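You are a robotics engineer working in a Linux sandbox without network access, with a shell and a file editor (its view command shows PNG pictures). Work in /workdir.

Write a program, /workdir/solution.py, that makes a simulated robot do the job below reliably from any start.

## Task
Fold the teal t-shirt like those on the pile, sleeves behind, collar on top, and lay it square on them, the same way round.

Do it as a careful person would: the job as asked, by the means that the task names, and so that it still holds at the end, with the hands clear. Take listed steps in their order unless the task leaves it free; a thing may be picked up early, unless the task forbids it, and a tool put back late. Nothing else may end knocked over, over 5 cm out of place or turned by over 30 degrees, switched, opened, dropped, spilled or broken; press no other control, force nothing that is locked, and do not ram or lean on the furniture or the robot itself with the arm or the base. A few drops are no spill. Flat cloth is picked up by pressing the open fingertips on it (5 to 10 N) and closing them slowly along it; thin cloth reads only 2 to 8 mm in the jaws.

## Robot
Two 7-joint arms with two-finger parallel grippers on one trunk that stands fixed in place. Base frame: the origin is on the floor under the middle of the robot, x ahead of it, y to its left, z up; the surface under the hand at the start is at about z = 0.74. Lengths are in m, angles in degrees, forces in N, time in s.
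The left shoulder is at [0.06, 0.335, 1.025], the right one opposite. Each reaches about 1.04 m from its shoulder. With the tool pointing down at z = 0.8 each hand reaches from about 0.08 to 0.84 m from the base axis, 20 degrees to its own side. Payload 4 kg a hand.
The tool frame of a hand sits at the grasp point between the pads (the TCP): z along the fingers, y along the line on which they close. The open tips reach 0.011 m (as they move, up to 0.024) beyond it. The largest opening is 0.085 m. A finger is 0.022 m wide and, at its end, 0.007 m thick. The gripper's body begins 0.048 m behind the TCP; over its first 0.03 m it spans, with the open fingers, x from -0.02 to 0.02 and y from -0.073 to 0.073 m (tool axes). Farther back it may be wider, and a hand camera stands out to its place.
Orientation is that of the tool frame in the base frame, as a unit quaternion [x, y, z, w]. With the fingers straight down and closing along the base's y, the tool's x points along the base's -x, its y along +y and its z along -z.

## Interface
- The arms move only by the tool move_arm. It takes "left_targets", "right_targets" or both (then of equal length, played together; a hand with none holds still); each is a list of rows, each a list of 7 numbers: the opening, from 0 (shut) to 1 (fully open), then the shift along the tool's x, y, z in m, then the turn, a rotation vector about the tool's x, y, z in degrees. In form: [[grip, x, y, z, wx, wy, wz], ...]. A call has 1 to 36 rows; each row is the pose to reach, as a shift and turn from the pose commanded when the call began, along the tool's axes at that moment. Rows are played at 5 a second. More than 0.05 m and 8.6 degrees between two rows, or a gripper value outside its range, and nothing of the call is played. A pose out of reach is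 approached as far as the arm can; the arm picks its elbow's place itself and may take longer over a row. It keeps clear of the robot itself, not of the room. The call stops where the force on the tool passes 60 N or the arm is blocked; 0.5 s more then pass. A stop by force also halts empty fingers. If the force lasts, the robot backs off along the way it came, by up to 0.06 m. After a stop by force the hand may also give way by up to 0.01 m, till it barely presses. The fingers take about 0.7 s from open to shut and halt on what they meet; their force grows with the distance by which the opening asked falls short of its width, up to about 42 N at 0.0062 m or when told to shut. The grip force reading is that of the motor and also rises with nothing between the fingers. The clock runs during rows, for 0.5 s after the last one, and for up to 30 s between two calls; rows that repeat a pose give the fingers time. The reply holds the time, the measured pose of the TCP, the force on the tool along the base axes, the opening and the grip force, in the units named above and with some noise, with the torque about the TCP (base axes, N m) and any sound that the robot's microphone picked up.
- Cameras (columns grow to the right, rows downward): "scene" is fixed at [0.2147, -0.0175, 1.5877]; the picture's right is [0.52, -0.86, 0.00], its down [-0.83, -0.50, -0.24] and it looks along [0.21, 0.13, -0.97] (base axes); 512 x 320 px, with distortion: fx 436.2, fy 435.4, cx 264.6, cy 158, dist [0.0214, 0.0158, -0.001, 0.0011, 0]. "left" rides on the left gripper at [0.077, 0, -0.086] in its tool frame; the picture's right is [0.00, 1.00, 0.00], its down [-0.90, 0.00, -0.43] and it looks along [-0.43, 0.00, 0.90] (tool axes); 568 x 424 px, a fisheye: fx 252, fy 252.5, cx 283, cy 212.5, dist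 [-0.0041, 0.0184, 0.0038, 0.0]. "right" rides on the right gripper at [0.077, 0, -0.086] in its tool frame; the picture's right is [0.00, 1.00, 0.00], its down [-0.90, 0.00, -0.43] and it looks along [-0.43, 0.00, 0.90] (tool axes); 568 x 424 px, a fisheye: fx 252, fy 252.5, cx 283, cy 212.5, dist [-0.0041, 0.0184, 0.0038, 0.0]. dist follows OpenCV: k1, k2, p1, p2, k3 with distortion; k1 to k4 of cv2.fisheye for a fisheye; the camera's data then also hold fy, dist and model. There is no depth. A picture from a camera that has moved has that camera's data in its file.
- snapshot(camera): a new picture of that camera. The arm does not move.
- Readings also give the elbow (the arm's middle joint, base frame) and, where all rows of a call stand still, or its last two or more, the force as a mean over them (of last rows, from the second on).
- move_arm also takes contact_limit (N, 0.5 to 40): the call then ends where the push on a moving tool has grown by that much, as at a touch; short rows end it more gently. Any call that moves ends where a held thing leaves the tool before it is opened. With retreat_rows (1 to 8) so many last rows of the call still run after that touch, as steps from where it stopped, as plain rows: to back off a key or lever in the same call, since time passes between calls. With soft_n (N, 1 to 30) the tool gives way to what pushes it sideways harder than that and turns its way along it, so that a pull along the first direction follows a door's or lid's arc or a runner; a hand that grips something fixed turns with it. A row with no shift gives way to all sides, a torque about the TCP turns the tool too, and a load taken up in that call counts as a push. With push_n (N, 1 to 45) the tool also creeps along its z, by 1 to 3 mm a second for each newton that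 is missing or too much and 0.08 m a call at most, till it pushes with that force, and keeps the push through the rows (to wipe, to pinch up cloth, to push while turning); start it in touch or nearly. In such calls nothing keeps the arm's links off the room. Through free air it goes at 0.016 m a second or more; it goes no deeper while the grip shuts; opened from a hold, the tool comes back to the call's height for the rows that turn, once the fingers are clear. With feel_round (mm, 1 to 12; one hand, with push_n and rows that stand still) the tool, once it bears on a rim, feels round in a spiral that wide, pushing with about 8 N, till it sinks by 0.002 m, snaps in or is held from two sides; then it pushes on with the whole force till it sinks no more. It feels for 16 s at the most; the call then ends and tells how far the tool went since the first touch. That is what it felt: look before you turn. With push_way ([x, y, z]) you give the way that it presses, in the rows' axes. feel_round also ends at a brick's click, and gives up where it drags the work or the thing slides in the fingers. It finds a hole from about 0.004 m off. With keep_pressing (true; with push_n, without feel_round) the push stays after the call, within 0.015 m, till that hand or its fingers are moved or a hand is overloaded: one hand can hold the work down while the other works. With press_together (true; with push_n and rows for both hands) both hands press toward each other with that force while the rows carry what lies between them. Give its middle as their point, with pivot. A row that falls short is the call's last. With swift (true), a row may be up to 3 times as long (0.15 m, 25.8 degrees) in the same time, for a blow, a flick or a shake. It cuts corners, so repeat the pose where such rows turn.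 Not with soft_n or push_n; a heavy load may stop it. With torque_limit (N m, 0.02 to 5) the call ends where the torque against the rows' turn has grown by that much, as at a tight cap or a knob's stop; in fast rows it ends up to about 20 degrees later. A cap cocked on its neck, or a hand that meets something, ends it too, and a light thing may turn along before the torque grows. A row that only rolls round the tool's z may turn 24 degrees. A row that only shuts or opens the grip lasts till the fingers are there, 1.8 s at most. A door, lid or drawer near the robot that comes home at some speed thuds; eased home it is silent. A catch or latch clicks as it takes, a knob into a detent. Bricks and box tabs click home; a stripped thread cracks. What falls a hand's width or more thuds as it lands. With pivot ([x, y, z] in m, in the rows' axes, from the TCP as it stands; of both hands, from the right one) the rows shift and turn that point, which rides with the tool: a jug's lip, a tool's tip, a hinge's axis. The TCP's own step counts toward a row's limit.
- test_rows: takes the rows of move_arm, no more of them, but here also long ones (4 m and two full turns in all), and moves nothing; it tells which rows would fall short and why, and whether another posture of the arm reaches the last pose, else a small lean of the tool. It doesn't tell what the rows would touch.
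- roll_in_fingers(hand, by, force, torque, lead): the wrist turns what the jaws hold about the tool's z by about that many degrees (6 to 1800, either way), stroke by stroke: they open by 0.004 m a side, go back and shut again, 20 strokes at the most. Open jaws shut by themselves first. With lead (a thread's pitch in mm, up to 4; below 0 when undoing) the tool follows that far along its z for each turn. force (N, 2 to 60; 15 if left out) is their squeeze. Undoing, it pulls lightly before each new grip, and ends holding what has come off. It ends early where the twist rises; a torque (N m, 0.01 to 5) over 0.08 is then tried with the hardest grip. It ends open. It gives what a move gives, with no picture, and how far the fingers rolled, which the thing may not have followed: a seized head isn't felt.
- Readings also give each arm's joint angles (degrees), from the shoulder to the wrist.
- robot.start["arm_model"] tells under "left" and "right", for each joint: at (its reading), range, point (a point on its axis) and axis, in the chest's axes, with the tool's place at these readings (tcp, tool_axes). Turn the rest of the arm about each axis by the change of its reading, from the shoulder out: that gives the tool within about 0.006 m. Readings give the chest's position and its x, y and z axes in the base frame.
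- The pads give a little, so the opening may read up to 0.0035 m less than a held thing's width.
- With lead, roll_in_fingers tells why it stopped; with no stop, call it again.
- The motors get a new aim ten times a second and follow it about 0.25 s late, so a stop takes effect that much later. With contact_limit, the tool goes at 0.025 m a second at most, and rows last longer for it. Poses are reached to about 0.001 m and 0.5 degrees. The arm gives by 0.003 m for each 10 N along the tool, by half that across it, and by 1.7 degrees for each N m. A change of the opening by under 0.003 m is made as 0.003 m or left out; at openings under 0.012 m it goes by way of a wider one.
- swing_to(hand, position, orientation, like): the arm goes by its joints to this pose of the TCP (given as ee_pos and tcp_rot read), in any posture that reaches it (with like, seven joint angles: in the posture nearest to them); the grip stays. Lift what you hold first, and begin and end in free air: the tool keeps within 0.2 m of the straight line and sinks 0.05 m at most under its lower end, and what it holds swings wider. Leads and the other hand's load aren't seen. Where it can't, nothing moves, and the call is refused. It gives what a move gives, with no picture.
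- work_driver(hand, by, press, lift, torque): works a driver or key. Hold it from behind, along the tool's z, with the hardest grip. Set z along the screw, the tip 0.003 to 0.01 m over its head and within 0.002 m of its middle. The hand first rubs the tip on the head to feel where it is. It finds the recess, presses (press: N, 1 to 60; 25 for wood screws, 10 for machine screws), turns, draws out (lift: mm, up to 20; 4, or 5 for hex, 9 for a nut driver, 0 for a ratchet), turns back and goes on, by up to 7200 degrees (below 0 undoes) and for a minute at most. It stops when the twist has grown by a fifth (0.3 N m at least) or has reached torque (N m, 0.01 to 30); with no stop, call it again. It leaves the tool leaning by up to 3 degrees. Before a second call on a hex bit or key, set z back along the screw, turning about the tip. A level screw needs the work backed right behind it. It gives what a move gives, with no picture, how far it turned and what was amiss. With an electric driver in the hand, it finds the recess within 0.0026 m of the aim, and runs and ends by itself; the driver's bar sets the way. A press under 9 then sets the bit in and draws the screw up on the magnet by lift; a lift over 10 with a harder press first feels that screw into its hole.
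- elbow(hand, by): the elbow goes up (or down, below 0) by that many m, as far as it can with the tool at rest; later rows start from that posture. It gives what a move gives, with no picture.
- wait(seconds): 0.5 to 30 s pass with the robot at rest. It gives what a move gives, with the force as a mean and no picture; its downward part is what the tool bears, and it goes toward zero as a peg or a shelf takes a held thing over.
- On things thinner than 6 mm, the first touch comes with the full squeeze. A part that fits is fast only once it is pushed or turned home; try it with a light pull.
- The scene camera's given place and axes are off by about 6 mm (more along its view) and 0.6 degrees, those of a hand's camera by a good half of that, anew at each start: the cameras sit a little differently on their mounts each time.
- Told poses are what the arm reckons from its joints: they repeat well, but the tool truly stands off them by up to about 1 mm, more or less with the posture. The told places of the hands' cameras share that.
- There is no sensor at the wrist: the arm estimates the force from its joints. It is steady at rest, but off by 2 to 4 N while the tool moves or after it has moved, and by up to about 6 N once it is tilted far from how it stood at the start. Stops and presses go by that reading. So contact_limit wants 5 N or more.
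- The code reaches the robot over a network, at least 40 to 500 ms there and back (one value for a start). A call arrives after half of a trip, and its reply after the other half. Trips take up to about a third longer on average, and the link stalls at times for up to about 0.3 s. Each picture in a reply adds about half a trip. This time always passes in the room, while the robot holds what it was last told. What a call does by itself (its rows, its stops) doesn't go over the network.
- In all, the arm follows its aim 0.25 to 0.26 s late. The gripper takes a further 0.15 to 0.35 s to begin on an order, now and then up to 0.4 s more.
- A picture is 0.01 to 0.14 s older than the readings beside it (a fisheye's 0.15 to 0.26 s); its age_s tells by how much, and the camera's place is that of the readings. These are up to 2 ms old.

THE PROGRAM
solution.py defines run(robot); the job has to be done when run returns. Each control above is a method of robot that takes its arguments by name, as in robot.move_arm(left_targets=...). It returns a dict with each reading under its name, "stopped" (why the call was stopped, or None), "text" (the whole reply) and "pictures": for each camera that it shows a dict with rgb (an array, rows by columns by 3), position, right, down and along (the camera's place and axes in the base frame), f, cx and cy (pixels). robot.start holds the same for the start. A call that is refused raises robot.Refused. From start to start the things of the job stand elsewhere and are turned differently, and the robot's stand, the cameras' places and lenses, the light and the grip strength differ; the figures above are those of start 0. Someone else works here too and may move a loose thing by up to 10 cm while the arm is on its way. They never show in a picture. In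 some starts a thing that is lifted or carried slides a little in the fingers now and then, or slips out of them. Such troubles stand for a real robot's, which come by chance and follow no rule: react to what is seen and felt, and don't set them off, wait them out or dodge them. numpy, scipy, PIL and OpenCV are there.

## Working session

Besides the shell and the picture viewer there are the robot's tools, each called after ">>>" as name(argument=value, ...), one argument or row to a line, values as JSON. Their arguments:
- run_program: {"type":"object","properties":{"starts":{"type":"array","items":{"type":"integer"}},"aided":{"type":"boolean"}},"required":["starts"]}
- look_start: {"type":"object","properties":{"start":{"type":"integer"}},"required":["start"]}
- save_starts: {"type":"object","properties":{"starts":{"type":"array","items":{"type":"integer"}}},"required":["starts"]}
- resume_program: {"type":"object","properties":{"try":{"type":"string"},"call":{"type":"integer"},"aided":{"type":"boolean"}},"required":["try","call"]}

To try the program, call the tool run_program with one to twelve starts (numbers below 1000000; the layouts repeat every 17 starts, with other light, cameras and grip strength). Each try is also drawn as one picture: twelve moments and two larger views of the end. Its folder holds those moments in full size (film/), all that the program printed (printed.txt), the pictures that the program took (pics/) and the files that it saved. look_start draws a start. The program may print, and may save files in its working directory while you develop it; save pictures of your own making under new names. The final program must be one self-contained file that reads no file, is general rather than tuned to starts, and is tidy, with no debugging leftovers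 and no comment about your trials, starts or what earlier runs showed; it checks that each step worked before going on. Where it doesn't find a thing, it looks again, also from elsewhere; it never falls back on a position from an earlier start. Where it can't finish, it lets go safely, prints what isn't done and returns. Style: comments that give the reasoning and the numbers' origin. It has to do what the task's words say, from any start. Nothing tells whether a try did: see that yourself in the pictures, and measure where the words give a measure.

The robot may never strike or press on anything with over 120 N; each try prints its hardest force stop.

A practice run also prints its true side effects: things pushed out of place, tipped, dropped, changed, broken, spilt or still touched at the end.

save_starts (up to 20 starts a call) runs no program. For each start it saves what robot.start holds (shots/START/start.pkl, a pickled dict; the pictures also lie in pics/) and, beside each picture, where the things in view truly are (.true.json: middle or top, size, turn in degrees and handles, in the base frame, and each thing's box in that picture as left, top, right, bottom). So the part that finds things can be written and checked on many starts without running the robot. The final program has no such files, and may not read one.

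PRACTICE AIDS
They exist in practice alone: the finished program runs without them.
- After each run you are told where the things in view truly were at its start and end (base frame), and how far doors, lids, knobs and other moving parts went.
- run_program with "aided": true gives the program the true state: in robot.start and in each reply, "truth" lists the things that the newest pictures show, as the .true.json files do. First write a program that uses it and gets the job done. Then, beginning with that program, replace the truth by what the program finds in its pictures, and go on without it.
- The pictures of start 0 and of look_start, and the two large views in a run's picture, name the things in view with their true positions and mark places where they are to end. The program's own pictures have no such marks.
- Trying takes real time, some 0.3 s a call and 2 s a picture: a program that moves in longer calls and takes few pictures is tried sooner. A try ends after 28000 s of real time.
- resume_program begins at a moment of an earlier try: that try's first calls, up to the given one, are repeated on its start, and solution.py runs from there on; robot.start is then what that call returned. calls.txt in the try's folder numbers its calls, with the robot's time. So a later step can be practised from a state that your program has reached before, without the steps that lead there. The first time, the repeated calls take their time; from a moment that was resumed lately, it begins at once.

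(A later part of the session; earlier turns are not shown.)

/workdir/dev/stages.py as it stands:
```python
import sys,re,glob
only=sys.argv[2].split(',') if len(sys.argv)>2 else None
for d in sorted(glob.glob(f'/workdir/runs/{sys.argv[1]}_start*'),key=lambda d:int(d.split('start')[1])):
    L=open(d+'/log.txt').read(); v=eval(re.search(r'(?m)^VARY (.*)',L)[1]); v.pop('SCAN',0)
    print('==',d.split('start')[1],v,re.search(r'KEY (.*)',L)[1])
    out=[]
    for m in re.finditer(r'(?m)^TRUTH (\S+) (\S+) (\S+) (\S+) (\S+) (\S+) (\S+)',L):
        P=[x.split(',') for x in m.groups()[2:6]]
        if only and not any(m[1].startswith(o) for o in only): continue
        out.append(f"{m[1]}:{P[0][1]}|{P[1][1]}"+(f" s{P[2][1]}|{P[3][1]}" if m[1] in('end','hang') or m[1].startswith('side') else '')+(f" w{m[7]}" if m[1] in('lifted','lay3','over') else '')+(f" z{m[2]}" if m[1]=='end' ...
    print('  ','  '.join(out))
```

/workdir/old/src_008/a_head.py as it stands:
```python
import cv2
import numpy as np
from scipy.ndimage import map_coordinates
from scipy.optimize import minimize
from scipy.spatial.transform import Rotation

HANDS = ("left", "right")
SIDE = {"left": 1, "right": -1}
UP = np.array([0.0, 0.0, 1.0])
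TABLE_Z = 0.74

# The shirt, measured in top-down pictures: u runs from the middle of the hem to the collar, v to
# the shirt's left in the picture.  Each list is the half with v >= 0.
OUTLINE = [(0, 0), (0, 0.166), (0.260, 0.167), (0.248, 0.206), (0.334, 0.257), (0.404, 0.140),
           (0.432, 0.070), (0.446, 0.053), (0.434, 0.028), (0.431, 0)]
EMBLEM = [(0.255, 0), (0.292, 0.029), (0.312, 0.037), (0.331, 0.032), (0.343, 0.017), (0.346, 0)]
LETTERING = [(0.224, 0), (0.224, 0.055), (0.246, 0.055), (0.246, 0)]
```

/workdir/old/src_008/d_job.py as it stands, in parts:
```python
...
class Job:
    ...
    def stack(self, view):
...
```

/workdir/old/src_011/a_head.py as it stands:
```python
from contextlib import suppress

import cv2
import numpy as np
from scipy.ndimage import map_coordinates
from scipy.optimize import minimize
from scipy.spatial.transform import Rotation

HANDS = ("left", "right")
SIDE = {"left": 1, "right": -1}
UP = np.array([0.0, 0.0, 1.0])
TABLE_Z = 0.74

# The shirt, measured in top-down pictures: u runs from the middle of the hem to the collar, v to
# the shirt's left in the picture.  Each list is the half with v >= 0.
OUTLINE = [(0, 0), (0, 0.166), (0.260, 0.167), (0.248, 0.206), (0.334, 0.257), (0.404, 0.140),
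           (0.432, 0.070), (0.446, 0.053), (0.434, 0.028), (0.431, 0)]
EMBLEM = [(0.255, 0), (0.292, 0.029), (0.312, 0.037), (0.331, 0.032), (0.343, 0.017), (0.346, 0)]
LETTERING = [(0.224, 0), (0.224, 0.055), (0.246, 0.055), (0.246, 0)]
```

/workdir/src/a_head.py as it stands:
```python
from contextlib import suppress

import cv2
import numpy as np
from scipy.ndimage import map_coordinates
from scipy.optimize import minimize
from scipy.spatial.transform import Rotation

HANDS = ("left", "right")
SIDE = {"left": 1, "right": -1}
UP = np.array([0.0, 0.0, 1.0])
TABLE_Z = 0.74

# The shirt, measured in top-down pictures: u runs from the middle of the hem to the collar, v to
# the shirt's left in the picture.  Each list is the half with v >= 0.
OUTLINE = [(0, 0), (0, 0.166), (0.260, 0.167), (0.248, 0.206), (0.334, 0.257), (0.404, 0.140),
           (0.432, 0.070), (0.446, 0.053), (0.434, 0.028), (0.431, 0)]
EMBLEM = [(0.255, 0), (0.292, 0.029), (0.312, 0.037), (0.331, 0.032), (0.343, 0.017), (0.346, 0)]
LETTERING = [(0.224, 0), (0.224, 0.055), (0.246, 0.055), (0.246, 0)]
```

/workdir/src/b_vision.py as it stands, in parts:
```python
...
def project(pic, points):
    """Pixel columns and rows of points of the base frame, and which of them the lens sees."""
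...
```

```bash
cd /workdir && cat dev/hooks.py dev/vary.py dev/mkvary.py dev/both.sh dev/ends.py; ls dev runs | head -80
```

```text
_LOG = open('log.txt', 'w')
np.set_printoptions(precision=4, suppress=True, linewidth=200, legacy='1.25')
def note(*a):
    print(*[round(x, 4) if isinstance(x, float) else tuple(round(float(y), 3) for y in x) if isinstance(x, tuple) else x for x in a], file=_LOG); _LOG.flush()
def note_reply(L):
    note('  t=%.1f' % L['time_s'], *[f"| {h[0]} {np.round(L[h+'_ee_pos'],3).tolist()} F{L[h+'_ft_force']} w{L[h+'_grip_width']} g{L[h+'_gripper_force']} q{np.round(L[h+'_joint angles']).astype(int).tolist()}" for h in HANDS], "E%.2f" % L['left_elbow'][1], L['stopped'] or '', *[l for l in L['text'].split('\n') if 'sound' in l or 'short' in l or 'left the' in l or 'slip' in l or 'leant' in l])
def inspect(arms, pile, top):
    c = pile.xy(0.332, 0.0)
    rr = pointing_down(pile.yaw + 90, -20 * pile.v)
    cam = np.append(c, top + 0.33)
    rl = pointing_down(pile.yaw + 90, -75 * pile.v)
    up = {h: (arms.pose[h][0] + 0.06 * UP + 0.03 * SIDE[h] * np.append(pile.v, 0), None, None) for h in HANDS}
    try:
        arms.through(up, {'left': (pile.at(0.30, 0.2, 0.88), pointing_down(pile.yaw + 90, -40 * pile.v), 1.0), 'right': (cam - rr.apply([0.077, 0, -0.11]), rr, 1.0)},
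                     {'left': (pile.at(0.29, 0.16, 0.795), rl, 1.0), 'right': (None, None, None)})
    except Trouble: pass
    arms.picture('right'); arms.picture('left')
def vary(robot, G):
    seed = int(abs(float(np.sum(robot.start['pictures']['scene']['rgb'][::7, ::7].astype(float)))))
    rng = np.random.default_rng(seed); got = {}; k = layout(robot)
    for names, values in VARY.items():
        v = values[k] if isinstance(values, dict) else values[rng.integers(len(values))]
        got.update(zip(names.split(), v if ' ' in names else (v,)))
    G.update(got); note('VARY', got)

def note_truth(job, side):
    if 'truth' not in job.arms.robot.start: return
    for t in job.arms.robot.snapshot(camera='scene').get('truth', []):
        if t['name'] == 'teal t-shirt':
            note('TRUTH', side, t['top_z'], t['lies_open'], *[np.r_[job.shirt.local(p), p[2] - 0.74].round(3) for p in t['own_corners']])
def layout(robot):
    E = [[0.428, 0.168, 1.063, 0.429, -0.167, 1.071], [0.51, 0.363, 1.048, 0.454, -0.075, 1.051], [0.569, 0.308, 0.988, 0.439, -0.136, 1.081], [0.492, 0.232, 1.015, 0.5, -0.214, 1.026], [0.509, 0.189, 0.999, 0.513, -0.182, 0.995], [0.513, 0.18, 0.981, 0.564, -0.288, 0.985], [0.506, 0.198, 1.052, 0.518, -0.164, 0.976], [0.495, 0.222, 0.976, 0.504, -0.202, 0.992], [0.504, 0.203, 0.998, 0.489, -0.238, 1.011], [0.432, 0.156, 1.067, 0.484, -0.247, 1.004], [0.468, 0.275, 1.032, 0.448, -0.1, 1.056], [0.501, 0.211, 0.981, 0.485, -0.246, 1.067], [0.48, 0.255, 1.071, 0.517, -0.166, 1.028], [0.458, 0.294, 1.07, 0.511, -0.184, 1.043], [0.489, 0.236, 1.056, 0.441, -0.13, 1.08], [0.556, 0.29, 0.983, 0.432, -0.158, 1.07], [0.512, 0.18, 1.001, 0.503, -0.207, 0.999]]
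    d = np.linalg.norm(np.array(E) - np.r_[robot.start['left_ee_pos'], robot.start['right_ee_pos']], axis=1)
    note('LAYOUT', int(np.argmin(d)), float(d.min()))
    return int(np.argmin(d))
SIG = {137: [128.7, 115.3, 93.4, 82.0, 69.5, 55.9, 74.3, 81.5, 66.4, 95.7, 88.2, 72.7], 138: [125.4, 116.3, 95.4, 125.7, 118.6, 96.8, 111.3, 105.8, 85.6, 102.9, 98.0, 81.4], 139: [135.8, 121.5, 92.3, 129.4, 120.1, 91.7, 81.7, 77.7, 62.4, 100.4, 106.1, 85.0], 140: [118.1, 110.2, 90.9, 115.4, 113.3, 93.8, 122.8, 108.8, 88.1, 128.8, 120.3, 99.3], 141: [109.6, 102.7, 79.5, 121.6, 114.1, 88.7, 108.9, 99.0, 75.8, 110.3, 99.8, 78.5], 142: [114.3, 103.4, 79.9, 114.4, 109.1, 86.4, 131.6, 115.5, 90.0, 125.1, 109.6, 88.0], 143: [113.6, 97.9, 75.3, 118.3, 103.9, 80.6, 126.6, 109.8, 84.7, 105.8, 94.5, 74.3], 144: [110.7, 106.7, 86.2, 105.3, 104.4, 84.9, 75.0, 75.7, 62.7, 82.9, 91.0, 76.4], 145: [111.2, 99.6, 79.4, 61.0, 53.8, 42.7, 133.7, 127.7, 102.3, 87.1, 91.5, 72.8], 146: [157.6, 145.7, 115.8, 155.0, 137.9, 110.0, 105.5, 109.1, 89.6, 83.2, 81.3, 67.5], 147: [126.3, 113.9, 86.9, 60.7, 49.8, 36.8, 122.9, 122.2, 95.0, 108.5, 107.4, 85.0], 148: [107.8, 96.0, 75.8, 90.7, 76.7, 59.7, 107.9, 111.6, 87.9, 114.1, 107.4, 83.9]}
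TABLE = {137: {'RELEASE': ((0, 0, 0.3), (-0.012, 0.01, 0.35), (-0.03, 0.02, 0.35), (-0.03, 0.06, 0.35))}, 138: {'RELEASE': ((0, 0, 0.3), (-0.012, 0.01, 0.35), (-0.03, 0.02, 0.35), (-0.03, 0.06, 0.35))}, 139: {'RELEASE': ((0, 0, 0.3), (-0.012, 0.007, 0.35), (-0.035, 0.015, 0.35), (-0.035, 0.06, 0.35))}, 140: {'RELEASE': ((0, 0, 0.3), (-0.012, 0.007, 0.35), (-0.035, 0.015, 0.35), (-0.035, 0.06, 0.35))}, 141: {'RELEASE': ((0, 0, 0.3), (-0.012, 0.01, 0.35), (-0.03, 0.02, 0.35), (-0.03, 0.06, 0.35))}, 142: {'RELEASE': ((0, 0, 0.3), (-0.012, 0.01, 0.35), (-0.03, 0.02, 0.35), (-0.03, 0.06, 0.35))}, 143: {'RELEASE': ((0, 0, 0.3), (-0.012, 0.007, 0.35), (-0.035, 0.015, 0.35), (-0.035, 0.06, 0.35))}, 144: {'RELEASE': ((0, 0, 0.3), (-0.012, 0.007, 0.35), (-0.035, 0.015, 0.35), (-0.035, 0.06, 0.35))}, 145: {'RELEASE': ((0, 0, 0.3), (-0.012, 0.01, 0.35), (-0.03, 0.02, 0.35), (-0.03, 0.06, 0.35))}, 146: {'RELEASE': ((0, 0, 0.3), (-0.012, 0.01, 0.35), (-0.03, 0.02, 0.35), (-0.03, 0.06, 0.35))}, 147: {'RELEASE': ((0, 0, 0.3), (-0.012, 0.007, 0.35), (-0.035, 0.015, 0.35), (-0.035, 0.06, 0.35))}, 148: {'RELEASE': ((0, 0, 0.3), (-0.012, 0.007, 0.35), (-0.035, 0.015, 0.35), (-0.035, 0.06, 0.35))}}
def vary(robot, G):
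    im = robot.start['pictures']['scene']['rgb'].astype(float)
    s = im.reshape(2, im.shape[0] // 2, 2, im.shape[1] // 2, 3).mean((1, 3)).ravel()
    k = min(SIG, key=lambda k: np.abs(s - SIG[k]).sum()) if SIG else None
    G.update(TABLE.get(k, {})); note('VARY', TABLE.get(k, {})); note('KEY', k)
def note_truth(job, tag, frame=None):
    if 'truth' not in job.arms.robot.start: return
    a, b = (job.arms.pose[h][0] for h in HANDS); z0 = 0.74
    if frame is None:
        d = a - b; frame = Frame(*((a + b) / 2)[:2], np.degrees(np.arctan2(d[1], d[0])) - 90); z0 = (a[2] + b[2]) / 2
    for t in job.arms.robot.snapshot(camera='right').get('truth', []):
        if t['name'].startswith('folded') and t['centre'][2] > 0.76: PILE.append(t)
        if t['name'] == 'teal t-shirt':
            note('TRUTH', tag, t['top_z'], *['%d,%d,%d' % tuple(np.round(1000 * np.r_[frame.local(p), p[2] - z0])) for p in t['own_corners']], '%.1f/%.1f' % tuple(1000 * job.arms.width(h) for h in HANDS))
PILE = []
def note_end(job):
    if 'truth' not in job.arms.robot.start: return
    T = job.arms.robot.snapshot(camera='left').get('truth', [])
    PILE.extend(t for t in T if t['name'].startswith('folded') and t['centre'][2] > 0.76)
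    f = Frame(*PILE[0]['centre'][:2], PILE[0]['yaw'] + 90); mm = lambda p: '%d,%d' % tuple(np.round(1000 * f.local(np.array(p))))
    for t in T:
        if t['name'] == 'teal t-shirt':
            note('END c', mm(t['centre']), 'neck', mm(t['neck']), 'corners', *map(mm, t['corners']), 'hem', *[mm(p).split(',')[1] for p in t['own_corners'][:2]], 'top', t['top_z'], 'aim', mm(job.pile.xy(MIDDLE, 0.0)), round(job.pile.yaw - f.yaw, 1))
SCAN = ()
def scan(job, strip):
    G = globals(); keep = G['CARRY_LEAN'], G['PULL']
    for G['CARRY_LEAN'], G['PULL'] in SCAN:
        job.arms.through(job.holding(strip, 0.1, job.pile_top + HANGING), turn=4)
        note_truth(job, 'scan%d/%d' % (G['CARRY_LEAN'], 1000 * G['PULL']))
    G['CARRY_LEAN'], G['PULL'] = keep

"""writes dev/vary.py: variants keyed by start number (for starts run before), recognised by the first scene picture"""
import glob,re,numpy as np
from PIL import Image
def write(table,extra=''):
    sig={}
    for k in table:
        f=sorted(glob.glob(f'/workdir/runs/*_start{k}/pics/000_scene.png'))
        if f:
            im=np.asarray(Image.open(f[-1]).convert('RGB')).astype(float)
            sig[k]=im.reshape(2,im.shape[0]//2,2,im.shape[1]//2,3).mean((1,3)).ravel().round(1).tolist()
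    open('/workdir/dev/vary.py','w').write(f'''SIG = {sig}
TABLE = {table}
def vary(robot, G):
    im = robot.start['pictures']['scene']['rgb'].astype(float)
    s = im.reshape(2, im.shape[0] // 2, 2, im.shape[1] // 2, 3).mean((1, 3)).ravel()
    k = min(SIG, key=lambda k: np.abs(s - SIG[k]).sum()) if SIG else None
    G.update(TABLE.get(k, {{}})); note('VARY', TABLE.get(k, {{}})); note('KEY', k)
def note_truth(job, tag, frame=None):
    if 'truth' not in job.arms.robot.start: return
    a, b = (job.arms.pose[h][0] for h in HANDS); z0 = 0.74
    if frame is None:
        d = a - b; frame = Frame(*((a + b) / 2)[:2], np.degrees(np.arctan2(d[1], d[0])) - 90); z0 = (a[2] + b[2]) / 2
    for t in job.arms.robot.snapshot(camera='right').get('truth', []):
        if t['name'].startswith('folded') and t['centre'][2] > 0.76: PILE.append(t)
        if t['name'] == 'teal t-shirt':
            note('TRUTH', tag, t['top_z'], *['%d,%d,%d' % tuple(np.round(1000 * np.r_[frame.local(p), p[2] - z0])) for p in t['own_corners']], '%.1f/%.1f' % tuple(1000 * job.arms.width(h) for h in HANDS))
PILE = []
def note_end(job):
    if 'truth' not in job.arms.robot.start: return
    T = job.arms.robot.snapshot(camera='left').get('truth', [])
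    PILE.extend(t for t in T if t['name'].startswith('folded') and t['centre'][2] > 0.76)
    f = Frame(*PILE[0]['centre'][:2], PILE[0]['yaw'] + 90); mm = lambda p: '%d,%d' % tuple(np.round(1000 * f.local(np.array(p))))
    for t in T:
        if t['name'] == 'teal t-shirt':
            note('END c', mm(t['centre']), 'neck', mm(t['neck']), 'corners', *map(mm, t['corners']), 'hem', *[mm(p).split(',')[1] for p in t['own_corners'][:2]], 'top', t['top_z'], 'aim', mm(job.pile.xy(MIDDLE, 0.0)), round(job.pile.yaw - f.yaw, 1))
SCAN = ()
def scan(job, strip):
    G = globals(); keep = G['CARRY_LEAN'], G['PULL']
    for G['CARRY_LEAN'], G['PULL'] in SCAN:
        job.arms.through(job.holding(strip, 0.1, job.pile_top + HANGING), turn=4)
        note_truth(job, 'scan%d/%d' % (G['CARRY_LEAN'], 1000 * G['PULL']))
    G['CARRY_LEAN'], G['PULL'] = keep
{extra}
''')
python3 /workdir/dev/endview.py "$@"; python3 - <<'F'
import cv2, numpy as np
a=cv2.imread('/tmp/a.png'); b=cv2.imread('/tmp/b.png')
b=cv2.resize(b,(a.shape[1],int(b.shape[0]*a.shape[1]/b.shape[1])))
c=np.vstack([a,b]); cv2.imwrite('/tmp/c.png',cv2.resize(c,None,fx=0.75,fy=0.75,interpolation=cv2.INTER_AREA))
F
import sys,re,glob
rows=[]
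for d in sorted(glob.glob(f'/workdir/runs/{sys.argv[1]}_start*'),key=lambda d:int(d.split('start')[1])):
    L=open(d+'/log.txt').read(); v=eval(re.search(r'(?m)^VARY (.*)',L)[1])
    e=re.search(r'(?m)^END (.*)',L); c=re.search(r'(?m)^CHECK (.*)',L); h=re.findall(r'(?m)^HELD (.*)',L)
    rows.append((' '.join(str(x)[:34] if not isinstance(x,tuple) else str(x[1:3]) for x in v.values()),d.split('start')[1],e and e[1],c and c[1],h[-1]))
last=None
for r in sorted(rows):
    if r[0]!=last: print('##',r[0]); last=r[0]
    print(*r[1:])
dev:
a.png
b.png
base.py
both.sh
e1.py
e2.py
e3.py
e4.py
e5.py
elb.py
ends.py
endview.py
hooks.py
kin.py
mkvary.py
stages.py
summ.py
tucks.py
tv.py
vary.py
vis.py

runs:
002_start14
003_start14
003_start16
003_start6
004_start0
004_start14
004_start16
004_start3
004_start6
004_start7
005_start14
006_start0
006_start1
006_start11
006_start12
006_start13
006_start2
006_start3
006_start4
006_start5
006_start6
006_start7
006_start9
007_start103
007_start104
007_start106
007_start110
007_start111
007_start112
007_start113
007_start114
007_start115
007_start116
007_start117
007_start118
008_start119
008_start120
008_start121
008_start122
008_start123
008_start124
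008_start125
008_start126
008_start127
008_start128
008_start130
008_start135
009_start0
009_start10
009_start11
009_start13
009_start14
009_start2
009_start3
009_start4
009_start5
```

```bash
cd /workdir && python3 dev/stages.py 015 | cut -c1-260 | head -90; ls runs/015_start141 runs/015_start141/pics; cat dev/tucks.py
```

```text
== 137 {'RELEASE': ((0, 0, 0.3), (-0.012, 0.01, 0.35), (-0.03, 0.02, 0.35), (-0.03, 0.06, 0.35))} 137
   side-1:169|-25 s67|254  side1:26|-22 s68|-67  over:11|-7 w8.0/8.0
== 138 {'RELEASE': ((0, 0, 0.3), (-0.012, 0.01, 0.35), (-0.03, 0.02, 0.35), (-0.03, 0.06, 0.35))} 138
   side1:25|-173 s-259|-60  side-1:34|-25 s49|-64  over:24|-18 w7.7/7.7
== 139 {'RELEASE': ((0, 0, 0.3), (-0.012, 0.007, 0.35), (-0.035, 0.015, 0.35), (-0.035, 0.06, 0.35))} 139
   side1:24|-168 s-252|-69  side-1:31|-23 s63|-70  over:15|-14 w7.0/7.7
== 140 {'RELEASE': ((0, 0, 0.3), (-0.012, 0.007, 0.35), (-0.035, 0.015, 0.35), (-0.035, 0.06, 0.35))} 140
   side-1:160|-20 s71|252  side1:29|-22 s76|-65  over:19|-6 w8.2/7.5
== 141 {'RELEASE': ((0, 0, 0.3), (-0.012, 0.01, 0.35), (-0.03, 0.02, 0.35), (-0.03, 0.06, 0.35))} 141
   side-1:148|-40 s71|245  side1:43|-49 s67|-67  over:44|-20 w6.8/8.1
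== 142 {'RELEASE': ((0, 0, 0.3), (-0.012, 0.01, 0.35), (-0.03, 0.02, 0.35), (-0.03, 0.06, 0.35))} 142
   side-1:168|-26 s65|254  side1:21|-39 s76|-73  over:17|-30 w7.6/6.8
== 143 {'RELEASE': ((0, 0, 0.3), (-0.012, 0.007, 0.35), (-0.035, 0.015, 0.35), (-0.035, 0.06, 0.35))} 143
   side1:27|-166 s-251|-74  side-1:30|-29 s65|-73  over:10|-20 w7.8/8.1
== 144 {'RELEASE': ((0, 0, 0.3), (-0.012, 0.007, 0.35), (-0.035, 0.015, 0.35), (-0.035, 0.06, 0.35))} 144
   side-1:162|-24 s46|248  side1:31|-24 s53|-73  over:25|-7 w7.7/7.7
== 145 {'RELEASE': ((0, 0, 0.3), (-0.012, 0.01, 0.35), (-0.03, 0.02, 0.35), (-0.03, 0.06, 0.35))} 145
   side-1:166|-24 s69|252  side1:33|-40 s67|-70  over:20|-7 w7.7/7.7
== 146 {'RELEASE': ((0, 0, 0.3), (-0.012, 0.01, 0.35), (-0.03, 0.02, 0.35), (-0.03, 0.06, 0.35))} 146
   side-1:165|-28 s47|249  side1:26|-29 s55|-64  over:13|-11 w7.5/6.8
== 147 {'RELEASE': ((0, 0, 0.3), (-0.012, 0.007, 0.35), (-0.035, 0.015, 0.35), (-0.035, 0.06, 0.35))} 147
   side-1:174|-28 s69|256  side1:22|-26 s73|-73  over:16|-18 w6.8/8.1
== 148 {'RELEASE': ((0, 0, 0.3), (-0.012, 0.007, 0.35), (-0.035, 0.015, 0.35), (-0.035, 0.06, 0.35))} 148
   side-1:169|-24 s69|255  side1:29|-25 s70|-70  over:21|-10 w8.1/7.5
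runs/015_start141:
calls.txt
film
film.png
log.txt
pics
printed.txt
solution.py

runs/015_start141/pics:
000_left.json
000_left.png
000_right.json
000_right.png
000_scene.json
000_scene.png
006_left.json
006_left.png
007_right.json
007_right.png
009_right.json
009_right.png
015_right.json
015_right.png
020_left.json
020_left.png
021_right.json
021_right.png
032_left.json
032_left.png
033_right.json
033_right.png
034_right.json
034_right.png
038_left.json
038_left.png
039_right.json
039_right.png
051_left.json
051_left.png
052_right.json
052_right.png
053_right.json
053_right.png
058_left.json
058_left.png
059_right.json
059_right.png
068_left.json
068_left.png
069_right.json
069_right.png
070_right.json
070_right.png
075_left.json
075_left.png
076_left.json
076_left.png
078_right.json
078_right.png
079_left.json
079_left.png
import sys,re,glob
for d in sorted(glob.glob(f'/workdir/runs/{sys.argv[1]}_start*'),key=lambda d:int(d.split('start')[1])):
    L=open(d+'/log.txt').read(); v=eval(re.search(r'(?m)^VARY (.*)',L)[1])
    out=[]
    for m in re.finditer(r'(?m)^TRUTH (\S+) (\S+) (\S+) (.*)',L):
        P=[[float(x) for x in p.split()] for p in re.findall(r'\[(.*?)\]',m[4])]; s=int(m[1])
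        out.append((s,m[2],P))
    if len(out)<2: print(d,'incomplete'); continue
    s=out[0][0]; a,b=(3,2) if s==1 else (2,3)
    f=lambda p:'%d/%d'%(round(1000*p[1]),round(1000*p[2]))
    print(d.split('start')[1],v.get('LIFTS',[0,0])[1],'first',s,'sleeve1',f(out[0][2][a]),'->',f(out[-1][2][a]),'sleeve2',f(out[-1][2][b]),'hem',f(out[-1][2][0]),f(out[-1][2][1]),'top',out[-1][1],'lean',re.findall(r'(?m)^plan.*\[\d+, (\d+)\]',L))
```

```bash
cd /workdir && cut -c1-230 runs/015_start141/log.txt | head -90; cat > dev/stagepics.py <<'F'
import sys,glob,json,cv2,numpy as np
exec(open('/workdir/src/a_head.py').read()); exec(open('/workdir/src/b_vision.py').read())
def load(f):
    j=json.load(open(f[:-4]+'.json')); j['rgb']=cv2.imread(f)[...,::-1]; return j
def top(f,z,lo=(0.15,-0.45),hi=(0.85,0.45),c=0.0016):
    p=load(f); x=np.arange(hi[0],lo[0],-c,dtype=np.float32); y=np.arange(hi[1],lo[1],-c,dtype=np.float32)
    P=np.stack(np.broadcast_arrays(x[:,None],y[None,:],np.float32(z)),-1); col,row,seen=project(p,P); col[~seen]=-9
    return cv2.remap(np.ascontiguousarray(p['rgb'][...,::-1]),np.float32(col),np.float32(row),cv2.INTER_LINEAR)
if __name__=='__main__':
    d=glob.glob(f'/workdir/runs/{sys.argv[1]}_start{sys.argv[2]}')[0]
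    ims=[top(glob.glob(f'{d}/pics/{int(k):03d}_*.png')[0],0.745) for k in sys.argv[3:]]
    while len(ims)%3: ims.append(ims[0]*0)
    cv2.imwrite('/tmp/a.png',np.vstack([np.hstack(ims[i:i+3]) for i in range(0,len(ims),3)]))
F
python3 dev/stagepics.py 015 141 6 32 51 7 33 52
```

```text
VARY {'RELEASE': ((0, 0, 0.3), (-0.012, 0.01, 0.35), (-0.03, 0.02, 0.35), (-0.03, 0.06, 0.35))}
KEY 141
  t=9.5 | l [0.508, 0.18, 1.124] F[-2.3, -0.2, -0.8] w0.0853 g0.0 q[5, 21, -23, 68, 10, 89, -26] | r [0.508, -0.193, 1.014] F[0.1, -0.8, 0.0] w0.0853 g0.0 q[-14, 32, -51, 82, 24, 78, 142] E0.32 
  t=19.2 | l [0.508, 0.18, 1.124] F[-1.5, -0.1, -0.3] w0.0853 g0.0 q[5, 21, -23, 68, 10, 89, -26] | r [0.508, -0.12, 1.124] F[-0.3, -0.7, -0.1] w0.0853 g0.0 q[13, 24, -23, 63, 11, 91, -33] E0.32 
  t=20.0 | l [0.509, 0.18, 1.124] F[-1.8, -0.6, -0.2] w0.0853 g0.1 q[5, 21, -23, 68, 10, 89, -26] | r [0.508, -0.12, 1.124] F[-0.5, -0.8, -0.2] w0.0853 g0.1 q[13, 24, -23, 63, 11, 91, -33] E0.32 
shirt (0.0, 0.0) [0.2515 0.0296] 9.1752 0.918 0.7648
  t=21.3 | l [0.508, 0.18, 1.124] F[-1.7, -0.6, -0.1] w0.0853 g0.2 q[5, 21, -23, 68, 10, 89, -26] | r [0.508, -0.12, 1.124] F[-0.3, -0.8, -0.3] w0.0853 g0.2 q[13, 24, -23, 63, 11, 91, -33] E0.32 
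rough [ 0.4244 -0.4004] -22.8272 (0.712, 0.808)
  t=24.7 | l [0.509, 0.18, 1.124] F[-1.4, -0.2, 0.3] w0.0853 g0.1 q[5, 21, -23, 68, 10, 89, -26] | r [0.423, -0.401, 0.904] F[-0.3, 0.6, 0.3] w0.0 g25.8 q[-25, 18, -16, 116, 6, 43, 5] E0.32 
  t=29.7 | l [0.509, 0.18, 1.124] F[-1.1, 0.0, 0.9] w0.0853 g0.2 q[5, 21, -23, 68, 10, 89, -26] | r [0.424, -0.4, 0.804] F[-1.6, -0.3, 0.6] w0.0 g21.7 q[-20, 30, -11, 123, 12, 24, 0] E0.32 stopped in row 3 (right hand): the force 
touch [ 0.4252 -0.4001  0.7806] stopped in row 3 (right hand): the force on the tool changed by as much as was asked; the commanded pose now lies on the row's line, as far along as the tool got [-1.6, -0.3, 0.6]
  t=32.2 | l [0.509, 0.18, 1.124] F[-0.9, -0.3, 0.8] w0.0853 g0.0 q[5, 21, -23, 68, 10, 89, -26] | r [0.392, -0.401, 1.063] F[-0.6, -1.2, -0.6] w0.0848 g0.0 q[-28, 2, -15, 101, 0, 73, 12] E0.32 
pile [ 0.4237 -0.4003] -23.8996 0.7806 (0.881, 0.778)
plan -1 ['right', 'left'] drag 0.0 [0, 0] None
  t=35.6 | l [0.666, 0.012, 0.801] F[-1.2, -0.6, -0.8] w0.0356 g0.1 q[23, 67, -15, 40, 14, 74, -42] | r [0.285, -0.056, 0.8] F[0.1, -0.4, 0.2] w0.0359 g0.1 q[32, 33, -26, 122, 28, 31, -69] E0.18 
HOVER 0.0037 (0.838, 0.576) (0.807, 0.575)
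  t=37.7 | l [0.668, 0.012, 0.77] F[-1.2, -0.7, -1.2] w0.0356 g0.0 q[23, 69, -14, 41, 14, 71, -42] | r [0.285, -0.056, 0.769] F[-0.4, -1.4, 0.5] w0.0359 g0.0 q[35, 37, -21, 123, 31, 25, -72] E0.18 
  t=46.3 | l [0.67, 0.011, 0.766] F[-2.2, 0.5, 7.9] w0.0057 g3.6 q[23, 69, -14, 41, 14, 70, -42] | r [0.286, -0.054, 0.766] F[0.5, -0.5, 7.5] w0.0052 g3.4 q[36, 37, -20, 123, 32, 24, -73] E0.18 
PINCH [(0.0057, 3.6), (0.0052, 3.4)]
  t=51.0 | l [0.647, 0.144, 0.888] F[-0.7, -0.4, 0.5] w0.0036 g31.9 q[11, 51, -16, 59, 13, 72, -34] | r [0.265, 0.048, 0.862] F[0.1, -0.7, 0.2] w0.0036 g31.4 q[41, 33, -30, 104, 21, 48, -71] E0.28 
HELD [0.0036, 0.0036]
  t=54.0 | l [0.672, 0.002, 0.776] F[-0.5, 0.7, -0.1] w0.0036 g31.8 q[24, 69, -13, 38, 13, 73, -42] | r [0.284, -0.066, 0.776] F[-0.9, -0.7, 0.9] w0.0036 g32.0 q[33, 36, -22, 124, 30, 25, -70] E0.17 
HELD [0.0036, 0.0036]
  t=56.0 | l [0.672, 0.002, 0.836] F[0.3, -1.2, -0.5] w0.0296 g0.1 q[25, 66, -13, 34, 12, 80, -41] | r [0.283, -0.066, 0.836] F[-0.2, -0.7, -0.4] w0.0296 g0.1 q[27, 28, -30, 122, 23, 36, -64] E0.17 
  t=56.8 | l [0.672, 0.001, 0.883] F[0.0, -1.2, -2.0] w0.0296 g0.1 q[26, 65, -13, 27, 11, 88, -40] | r [0.284, -0.066, 0.884] F[-2.0, -0.7, 0.2] w0.0296 g0.0 q[23, 22, -34, 118, 17, 44, -58] E0.17 
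  t=59.8 | l [0.508, 0.18, 1.123] F[-0.1, -0.2, 0.1] w0.0853 g0.1 q[7, 20, -19, 68, 8, 88, -25] | r [0.509, -0.122, 1.123] F[-1.4, -1.2, -0.1] w0.0853 g0.1 q[8, 26, -31, 63, 15, 91, -35] E0.32 
shirt (0.0, 0.0) [0.2494 0.0126] 8.2339 0.7416 0.7898
EDGES [0.151 0.155 0.158 0.243 0.147] [0.088 0.089 0.088 0.085 0.082]
TRUTH side-1 0.759 -5,148,2 7,-40,2 342,71,2 337,245,3 85.3/85.3
OUTSIDE 0.0
plan 1 ['right', 'left'] drag 0.0 [0, 8] None
  t=64.2 | l [0.637, 0.154, 0.802] F[-0.8, -1.1, 1.1] w0.0359 g0.0 q[13, 50, -11, 79, 17, 46, -39] | r [0.257, 0.104, 0.801] F[-1.5, -0.1, 0.5] w0.0356 g0.1 q[48, 44, -28, 98, 28, 45, -81] E0.27 
HOVER 0.0072 (0.83, 0.548) (0.652, 0.584)
  t=65.5 | l [0.636, 0.155, 0.769] F[-0.1, -1.3, -0.6] w0.0359 g0.0 q[13, 52, -10, 80, 18, 42, -40] | r [0.257, 0.104, 0.769] F[-1.1, -1.5, 0.8] w0.0356 g0.2 q[49, 47, -26, 99, 29, 41, -82] E0.26 
  t=74.1 | l [0.639, 0.154, 0.767] F[-0.2, -1.7, 6.9] w0.0057 g4.5 q[13, 53, -10, 80, 18, 41, -39] | r [0.258, 0.105, 0.766] F[-1.0, -0.9, 7.9] w0.0036 g31.5 q[49, 47, -26, 99, 29, 40, -82] E0.26 
PINCH [(0.0057, 4.5), (0.0036, 31.5)]
  t=78.4 | l [0.659, 0.022, 0.883] F[-1.2, -1.0, -1.1] w0.0036 g31.5 q[26, 54, -10, 51, 14, 70, -44] | r [0.268, -0.003, 0.859] F[0.3, -0.8, 0.2] w0.0036 g31.6 q[34, 30, -32, 112, 22, 44, -71] E0.19 
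HELD [0.0036, 0.0036]
  t=80.6 | l [0.639, 0.166, 0.776] F[-1.9, -1.3, 0.7] w0.0036 g31.9 q[12, 52, -10, 80, 18, 43, -39] | r [0.251, 0.113, 0.775] F[1.0, 0.2, 0.2] w0.0036 g31.8 q[50, 47, -26, 98, 28, 42, -82] E0.27 
HELD [0.0036, 0.0036]
  t=82.8 | l [0.64, 0.166, 0.836] F[1.4, -0.7, -0.8] w0.0296 g0.0 q[12, 47, -11, 78, 16, 50, -37] | r [0.251, 0.114, 0.836] F[-0.7, 0.2, -0.4] w0.0296 g0.1 q[49, 41, -28, 95, 24, 50, -79] E0.27 
  t=84.3 | l [0.639, 0.165, 0.882] F[-0.6, -0.7, 0.5] w0.0296 g0.1 q[11, 43, -12, 75, 15, 56, -36] | r [0.25, 0.113, 0.884] F[-2.1, 0.0, 0.6] w0.0296 g0.1 q[47, 37, -32, 92, 22, 57, -77] E0.28 
  t=87.5 | l [0.507, 0.179, 1.122] F[0.1, -0.5, -0.4] w0.0853 g0.1 q[8, 20, -17, 69, 8, 88, -25] | r [0.508, -0.118, 1.123] F[-1.4, -0.6, 0.8] w0.0853 g0.1 q[9, 26, -30, 63, 15, 91, -36] E0.32 
shirt (0.0, 0.0) [0.251  0.0352] 9.9161 0.7887 0.7756
EDGES [0.09  0.093 0.091 0.09  0.086] [0.097 0.095 0.09  0.087 0.085]
TRUTH side1 0.763 -5,43,3 7,-49,2 340,67,1 330,-67,7 85.3/85.3
OUTSIDE 0.0
  t=93.9 | l [0.443, 0.186, 0.973] F[-1.4, -1.5, 0.6] w0.0853 g0.1 q[17, 15, 4, 104, -12, 58, 73] | r [0.508, -0.118, 1.123] F[-1.3, -0.5, 0.6] w0.0853 g0.1 q[9, 26, -30, 63, 15, 91, -36] E0.30 
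  t=96.5 | l [0.443, 0.185, 0.974] F[-1.3, -1.4, 0.5] w0.0543 g0.0 q[17, 15, 4, 104, -12, 58, 73] | r [0.482, -0.037, 0.973] F[-0.4, -1.5, 0.9] w0.0543 g0.0 q[20, 29, -14, 83, -3, 64, -111] E0.30 
  t=98.0 | l [0.452, 0.133, 0.807] F[-1.0, -0.6, 0.0] w0.0543 g0.0 q[21, 34, 0, 113, -18, 30, 76] | r [0.473, 0.013, 0.806] F[-0.4, -0.6, 0.4] w0.0543 g0.1 q[27, 44, -13, 91, 0, 41, -115] E0.25 
HOVER 0.008 (0.647, 0.766) (0.454, 0.782)
  t=99.9 | l [0.452, 0.132, 0.776] F[-0.3, -0.1, 0.5] w0.0543 g0.0 q[19, 38, -2, 114, -19, 24, 77] | r [0.473, 0.013, 0.775] F[-0.8, -2.4, 0.5] w0.0543 g0.2 q[26, 47, -13, 92, 1, 37, -116] E0.25 
  t=108.9 | l [0.453, 0.13, 0.768] F[-1.9, -0.3, 8.8] w0.0073 g9.4 q[19, 39, -2, 113, -19, 24, 77] | r [0.473, 0.016, 0.769] F[-1.6, -1.3, 8.4] w0.0083 g9.3 q[27, 48, -13, 92, 1, 37, -115] E0.25 
PINCH [(0.0073, 9.4), (0.0083, 9.3)]
  t=109.9 | l [0.453, 0.131, 0.795] F[-2.3, -0.2, -0.5] w0.0073 g7.8 q[20, 36, -1, 113, -18, 28, 75] | r [0.473, 0.014, 0.794] F[-2.1, -0.7, 0.2] w0.0081 g7.7 q[27, 46, -13, 91, 0, 40, -115] E0.25 
HELD [0.0073, 0.0081]
   lean left 29.0 0.0
   lean right 29.0 0.0
   lean left 29.0 0.0
   lean right 29.0 0.0
  t=112.5 | l [0.549, 0.157, 1.04] F[-0.5, 0.0, -1.2] w0.0073 g8.0 q[-3, 24, -9, 85, -26, 66, 85] | r [0.572, 0.024, 1.039] F[-1.3, -1.0, 0.0] w0.0081 g7.0 q[10, 41, -24, 58, -12, 74, -105] E0.35 
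HELD [0.0073, 0.0081]
   lean left 36.5 34.5
   lean right 29.0 0.0
  t=117.0 | l [0.575, -0.392, 1.035] F[-0.6, 2.9, 0.6] w0.0068 g7.5 q[44, 61, -15, 29, -12, 49, 84] | r [0.53, -0.522, 1.04] F[-1.0, -0.4, 0.9] w0.0081 g7.7 q[-47, 32, -15, 72, -21, 82, -76] E0.08 
HELD [0.0068, 0.0081]
pile again [ 0.4257 -0.4093] -22.9715 0.0107 (0.862, 0.821) (0.488, 0.843)
TARGET [ 0.4247 -0.4048] -23.4355
   lean left 36.5 31.5
   lean right 29.0 0.0
   lean left 36.5 7.5
   lean right 29.0 0.0
   lean left 29.0 0.0
   lean right 29.0 0.0
   lean left 29.0 0.0
   lean right 29.0 0.0
TRUTH over 1.045 -7,44,-204 -23,-20,-191 -20,-9,-134 14,-58,-100 6.8/8.1
  t=121.9 | l [0.379, -0.311, 0.821] F[-0.3, 0.3, 2.4] w0.0073 g8.6 q[47, 59, -14, 62, -17, 47, 71] | r [0.324, -0.435, 0.819] F[0.3, -2.2, 2.7] w0.0081 g8.2 q[-65, 33, -20, 130, -29, 34, -40] E0.07 
HELD [0.0073, 0.0081]
  t=124.9 | l [0.35, -0.298, 0.879] F[-1.4, 1.2, -0.2] w0.0299 g0.0 q[48, 51, -15, 67, -17, 48, 68] | r [0.296, -0.422, 0.878] F[-0.9, -1.8, 1.3] w0.0299 g0.0 q[-68, 20, -19, 132, -28, 46, -41] E0.09 
   lean left 33.5 6.0
   lean right 29.0 0.0
  t=126.8 | l [0.449, -0.34, 1.02] F[-1.8, 1.8, 0.8] w0.0853 g0.1 q[46, 56, -14, 31, -15, 72, 66] | r [0.397, -0.467, 1.022] F[-1.9, -1.7, 0.4] w0.0853 g0.1 q[-61, 16, -20, 101, -23, 74, -64] E0.08 
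END c -3,1 neck 109,-3 corners -87,-91 115,-72 91,104 -95,84 hem 76 -14 top 0.818 aim 0,4 0.6
CHECK 0.0127 (0.647, 0.772) 0.0
  t=130.6 | l [0.459, -0.22, 0.802] F[-2.4, 3.2, 0.5] w0.0853 g0.0 q[7, 84, -46, 70, -40, 48, 128] | r [0.441, -0.364, 1.004] F[-1.0, 0.3, 0.7] w0.0853 g0.0 q[0, 20, -11, 94, 21, 79, -131] E0.29 
```

View /tmp/a.png

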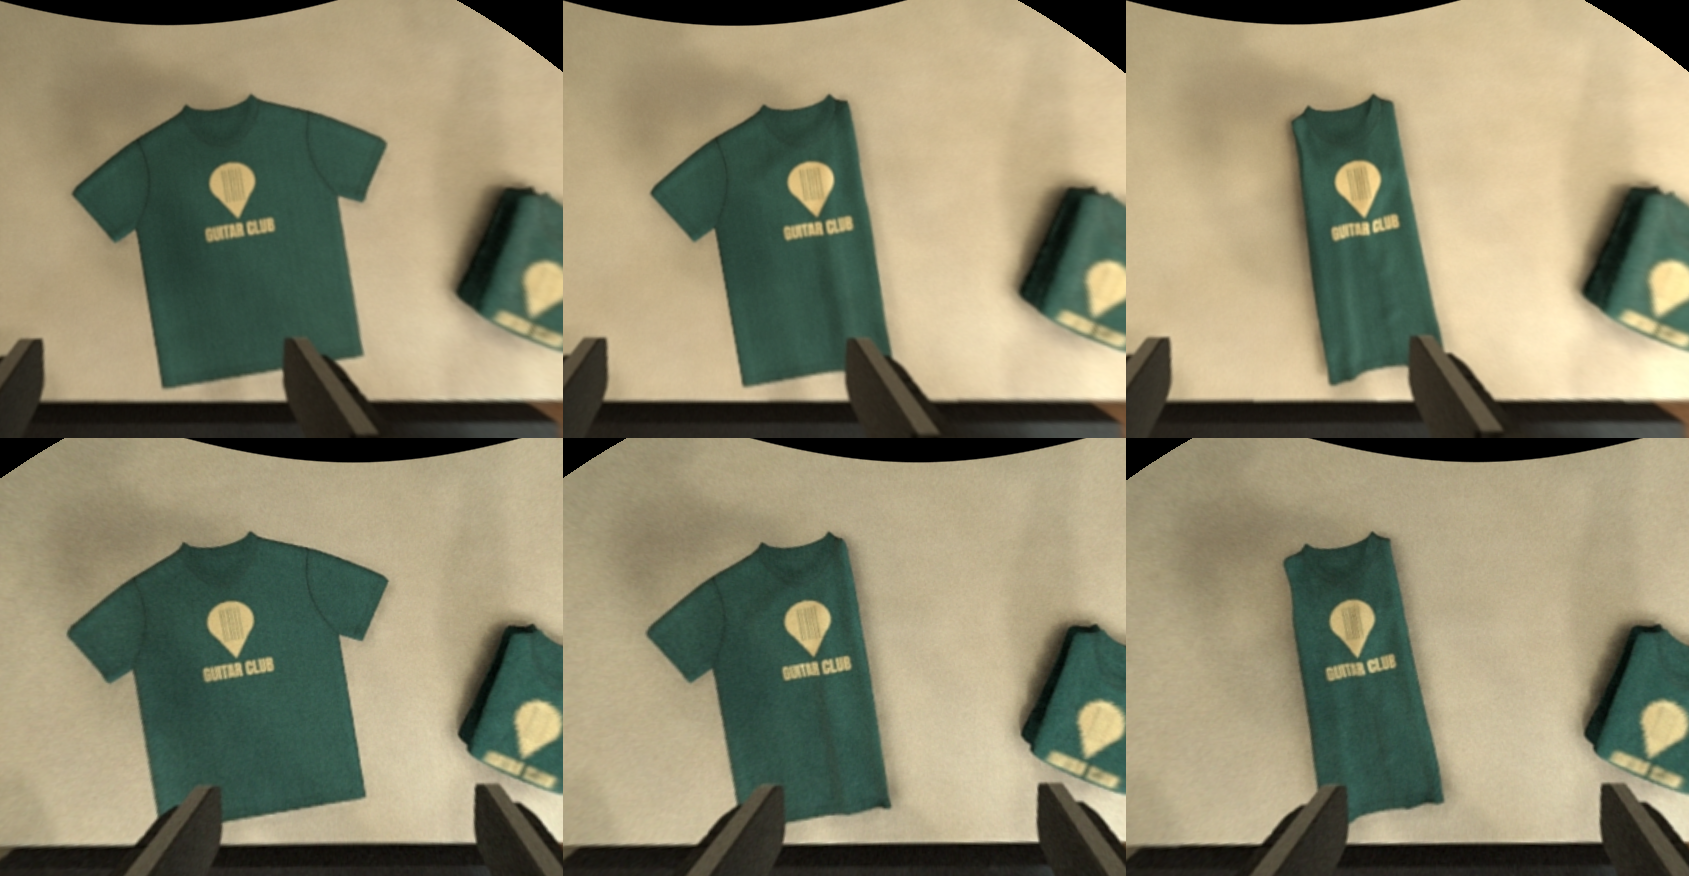

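```bash
cd /workdir && python3 - <<'F'
import json,glob
f=sorted(glob.glob('shots/0/**/*scene*.true.json',recursive=True))[0]
J=json.load(open(f))
for t in (J if isinstance(J,list) else J.get('things',J)):
    print(t)
F
python3 dev/ends.py 015; cat runs/015_start141/printed.txt; ls runs/015_start141/film
```

```text
{'name': 'teal t-shirt', 'centre': [0.493, -0.006, 0.742], 'corners': [[0.247, 0.138, 0.742], [0.278, -0.193, 0.742], [0.63, -0.247, 0.743], [0.584, 0.255, 0.743]], 'top_z': 0.748, 'own_corners': [[0.247, 0.138, 0.742], [0.278, -0.193, 0.742], [0.63, -0.247, 0.743], [0.584, 0.255, 0.743]], 'lies_open': 1.0, 'neck': [0.695, 0.012, 0.742], 'box': [198, 41, 451, 287]}
{'name': 'folded teal t-shirt', 'centre': [0.411, -0.357, 0.771], 'size': [0.189, 0.229, 0.021], 'yaw': -62.0, 'tilt': 0, 'foot_top_z': [0.761, 0.782], 'box': [422, 208, 528, 325]}
{'name': 'folded teal t-shirt', 'centre': [0.418, -0.352, 0.75], 'size': [0.189, 0.229, 0.021], 'yaw': -65.0, 'tilt': 0, 'foot_top_z': [0.738, 0.762], 'box': [416, 206, 489, 325]}
## ((-0.012, 0.007, 0.35), (-0.035, 0.015, 0.35))
139 c -8,-2 neck 98,-15 corners -110,-81 94,-94 100,74 -97,84 hem 12 -38 top 0.822 aim -2,1 0.7 0.0165 (0.778, 0.785) 0.0 [0.007, 0.0077]
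140 c -3,2 neck 109,-1 corners -95,88 -98,-80 107,-81 105,85 hem 27 -11 top 0.818 aim -1,5 0.0 0.0126 (0.822, 0.785) 0.0 [0.0082, 0.0082]
143 c -5,0 neck 104,-8 corners -103,-78 105,-84 104,80 -94,86 hem 9 -38 top 0.819 aim -1,3 0.7 0.0106 (0.801, 0.734) 0.0 [0.0081, 0.0081]
144 c -5,-3 neck 106,-7 corners -93,81 -94,-87 106,-85 105,81 hem 25 -24 top 0.818 aim 0,2 0.5 0.0043 (0.722, 0.811) 0.0 [0.0077, 0.0077]
147 c -9,2 neck 100,13 corners -95,-85 103,-72 98,93 -110,80 hem 17 -18 top 0.823 aim -3,-1 0.7 0.013 (0.826, 0.733) 0.0 [0.0068, 0.0081]
148 c -3,6 neck 106,17 corners -93,-84 106,-71 101,96 -103,88 hem 22 -6 top 0.82 aim -1,2 0.6 0.0148 (0.883, 0.719) 0.0 [0.0081, 0.0075]
## ((-0.012, 0.01, 0.35), (-0.03, 0.02, 0.35))
137 c -4,1 neck 103,3 corners -95,-86 101,-84 101,85 -96,84 hem 7 -11 top 0.822 aim -1,0 0.7 0.0093 (0.831, 0.752) 0.0 [0.008, 0.008]
138 c 0,5 neck 113,-1 corners -89,88 -84,-80 114,-81 108,89 hem 22 -33 top 0.821 aim 0,6 -0.2 0.0118 (0.725, 0.82) 0.0 [0.008, 0.008]
141 c -3,1 neck 109,-3 corners -87,-91 115,-72 91,104 -95,84 hem 76 -14 top 0.818 aim 0,4 0.6 0.0127 (0.647, 0.772) 0.0 [0.0073, 0.0081]
142 c -3,-3 neck 106,0 corners -95,81 -91,-85 102,-90 99,88 hem 5 -48 top 0.822 aim -1,-1 1.0 0.0076 (0.842, 0.781) 0.0 [0.0076, 0.0068]
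145 c -1,4 neck 109,6 corners -99,82 -87,-86 106,-74 101,92 hem 28 -3 top 0.822 aim 3,2 0.7 0.0122 (0.871, 0.779) 0.0 [0.0077, 0.0077]
146 c -3,-1 neck 112,-6 corners -89,81 -93,-84 110,-81 114,73 hem 20 -12 top 0.819 aim 3,1 0.3 0.0076 (0.635, 0.815) 0.0 [0.0081, 0.0068]
Done: the shirt lies folded on the pile.
00_0s.png
01_19s.png
02_25s.png
03_36s.png
04_54s.png
05_60s.png
06_74s.png
07_81s.png
08_94s.png
09_109s.png
10_117s.png
11_131s.png
```

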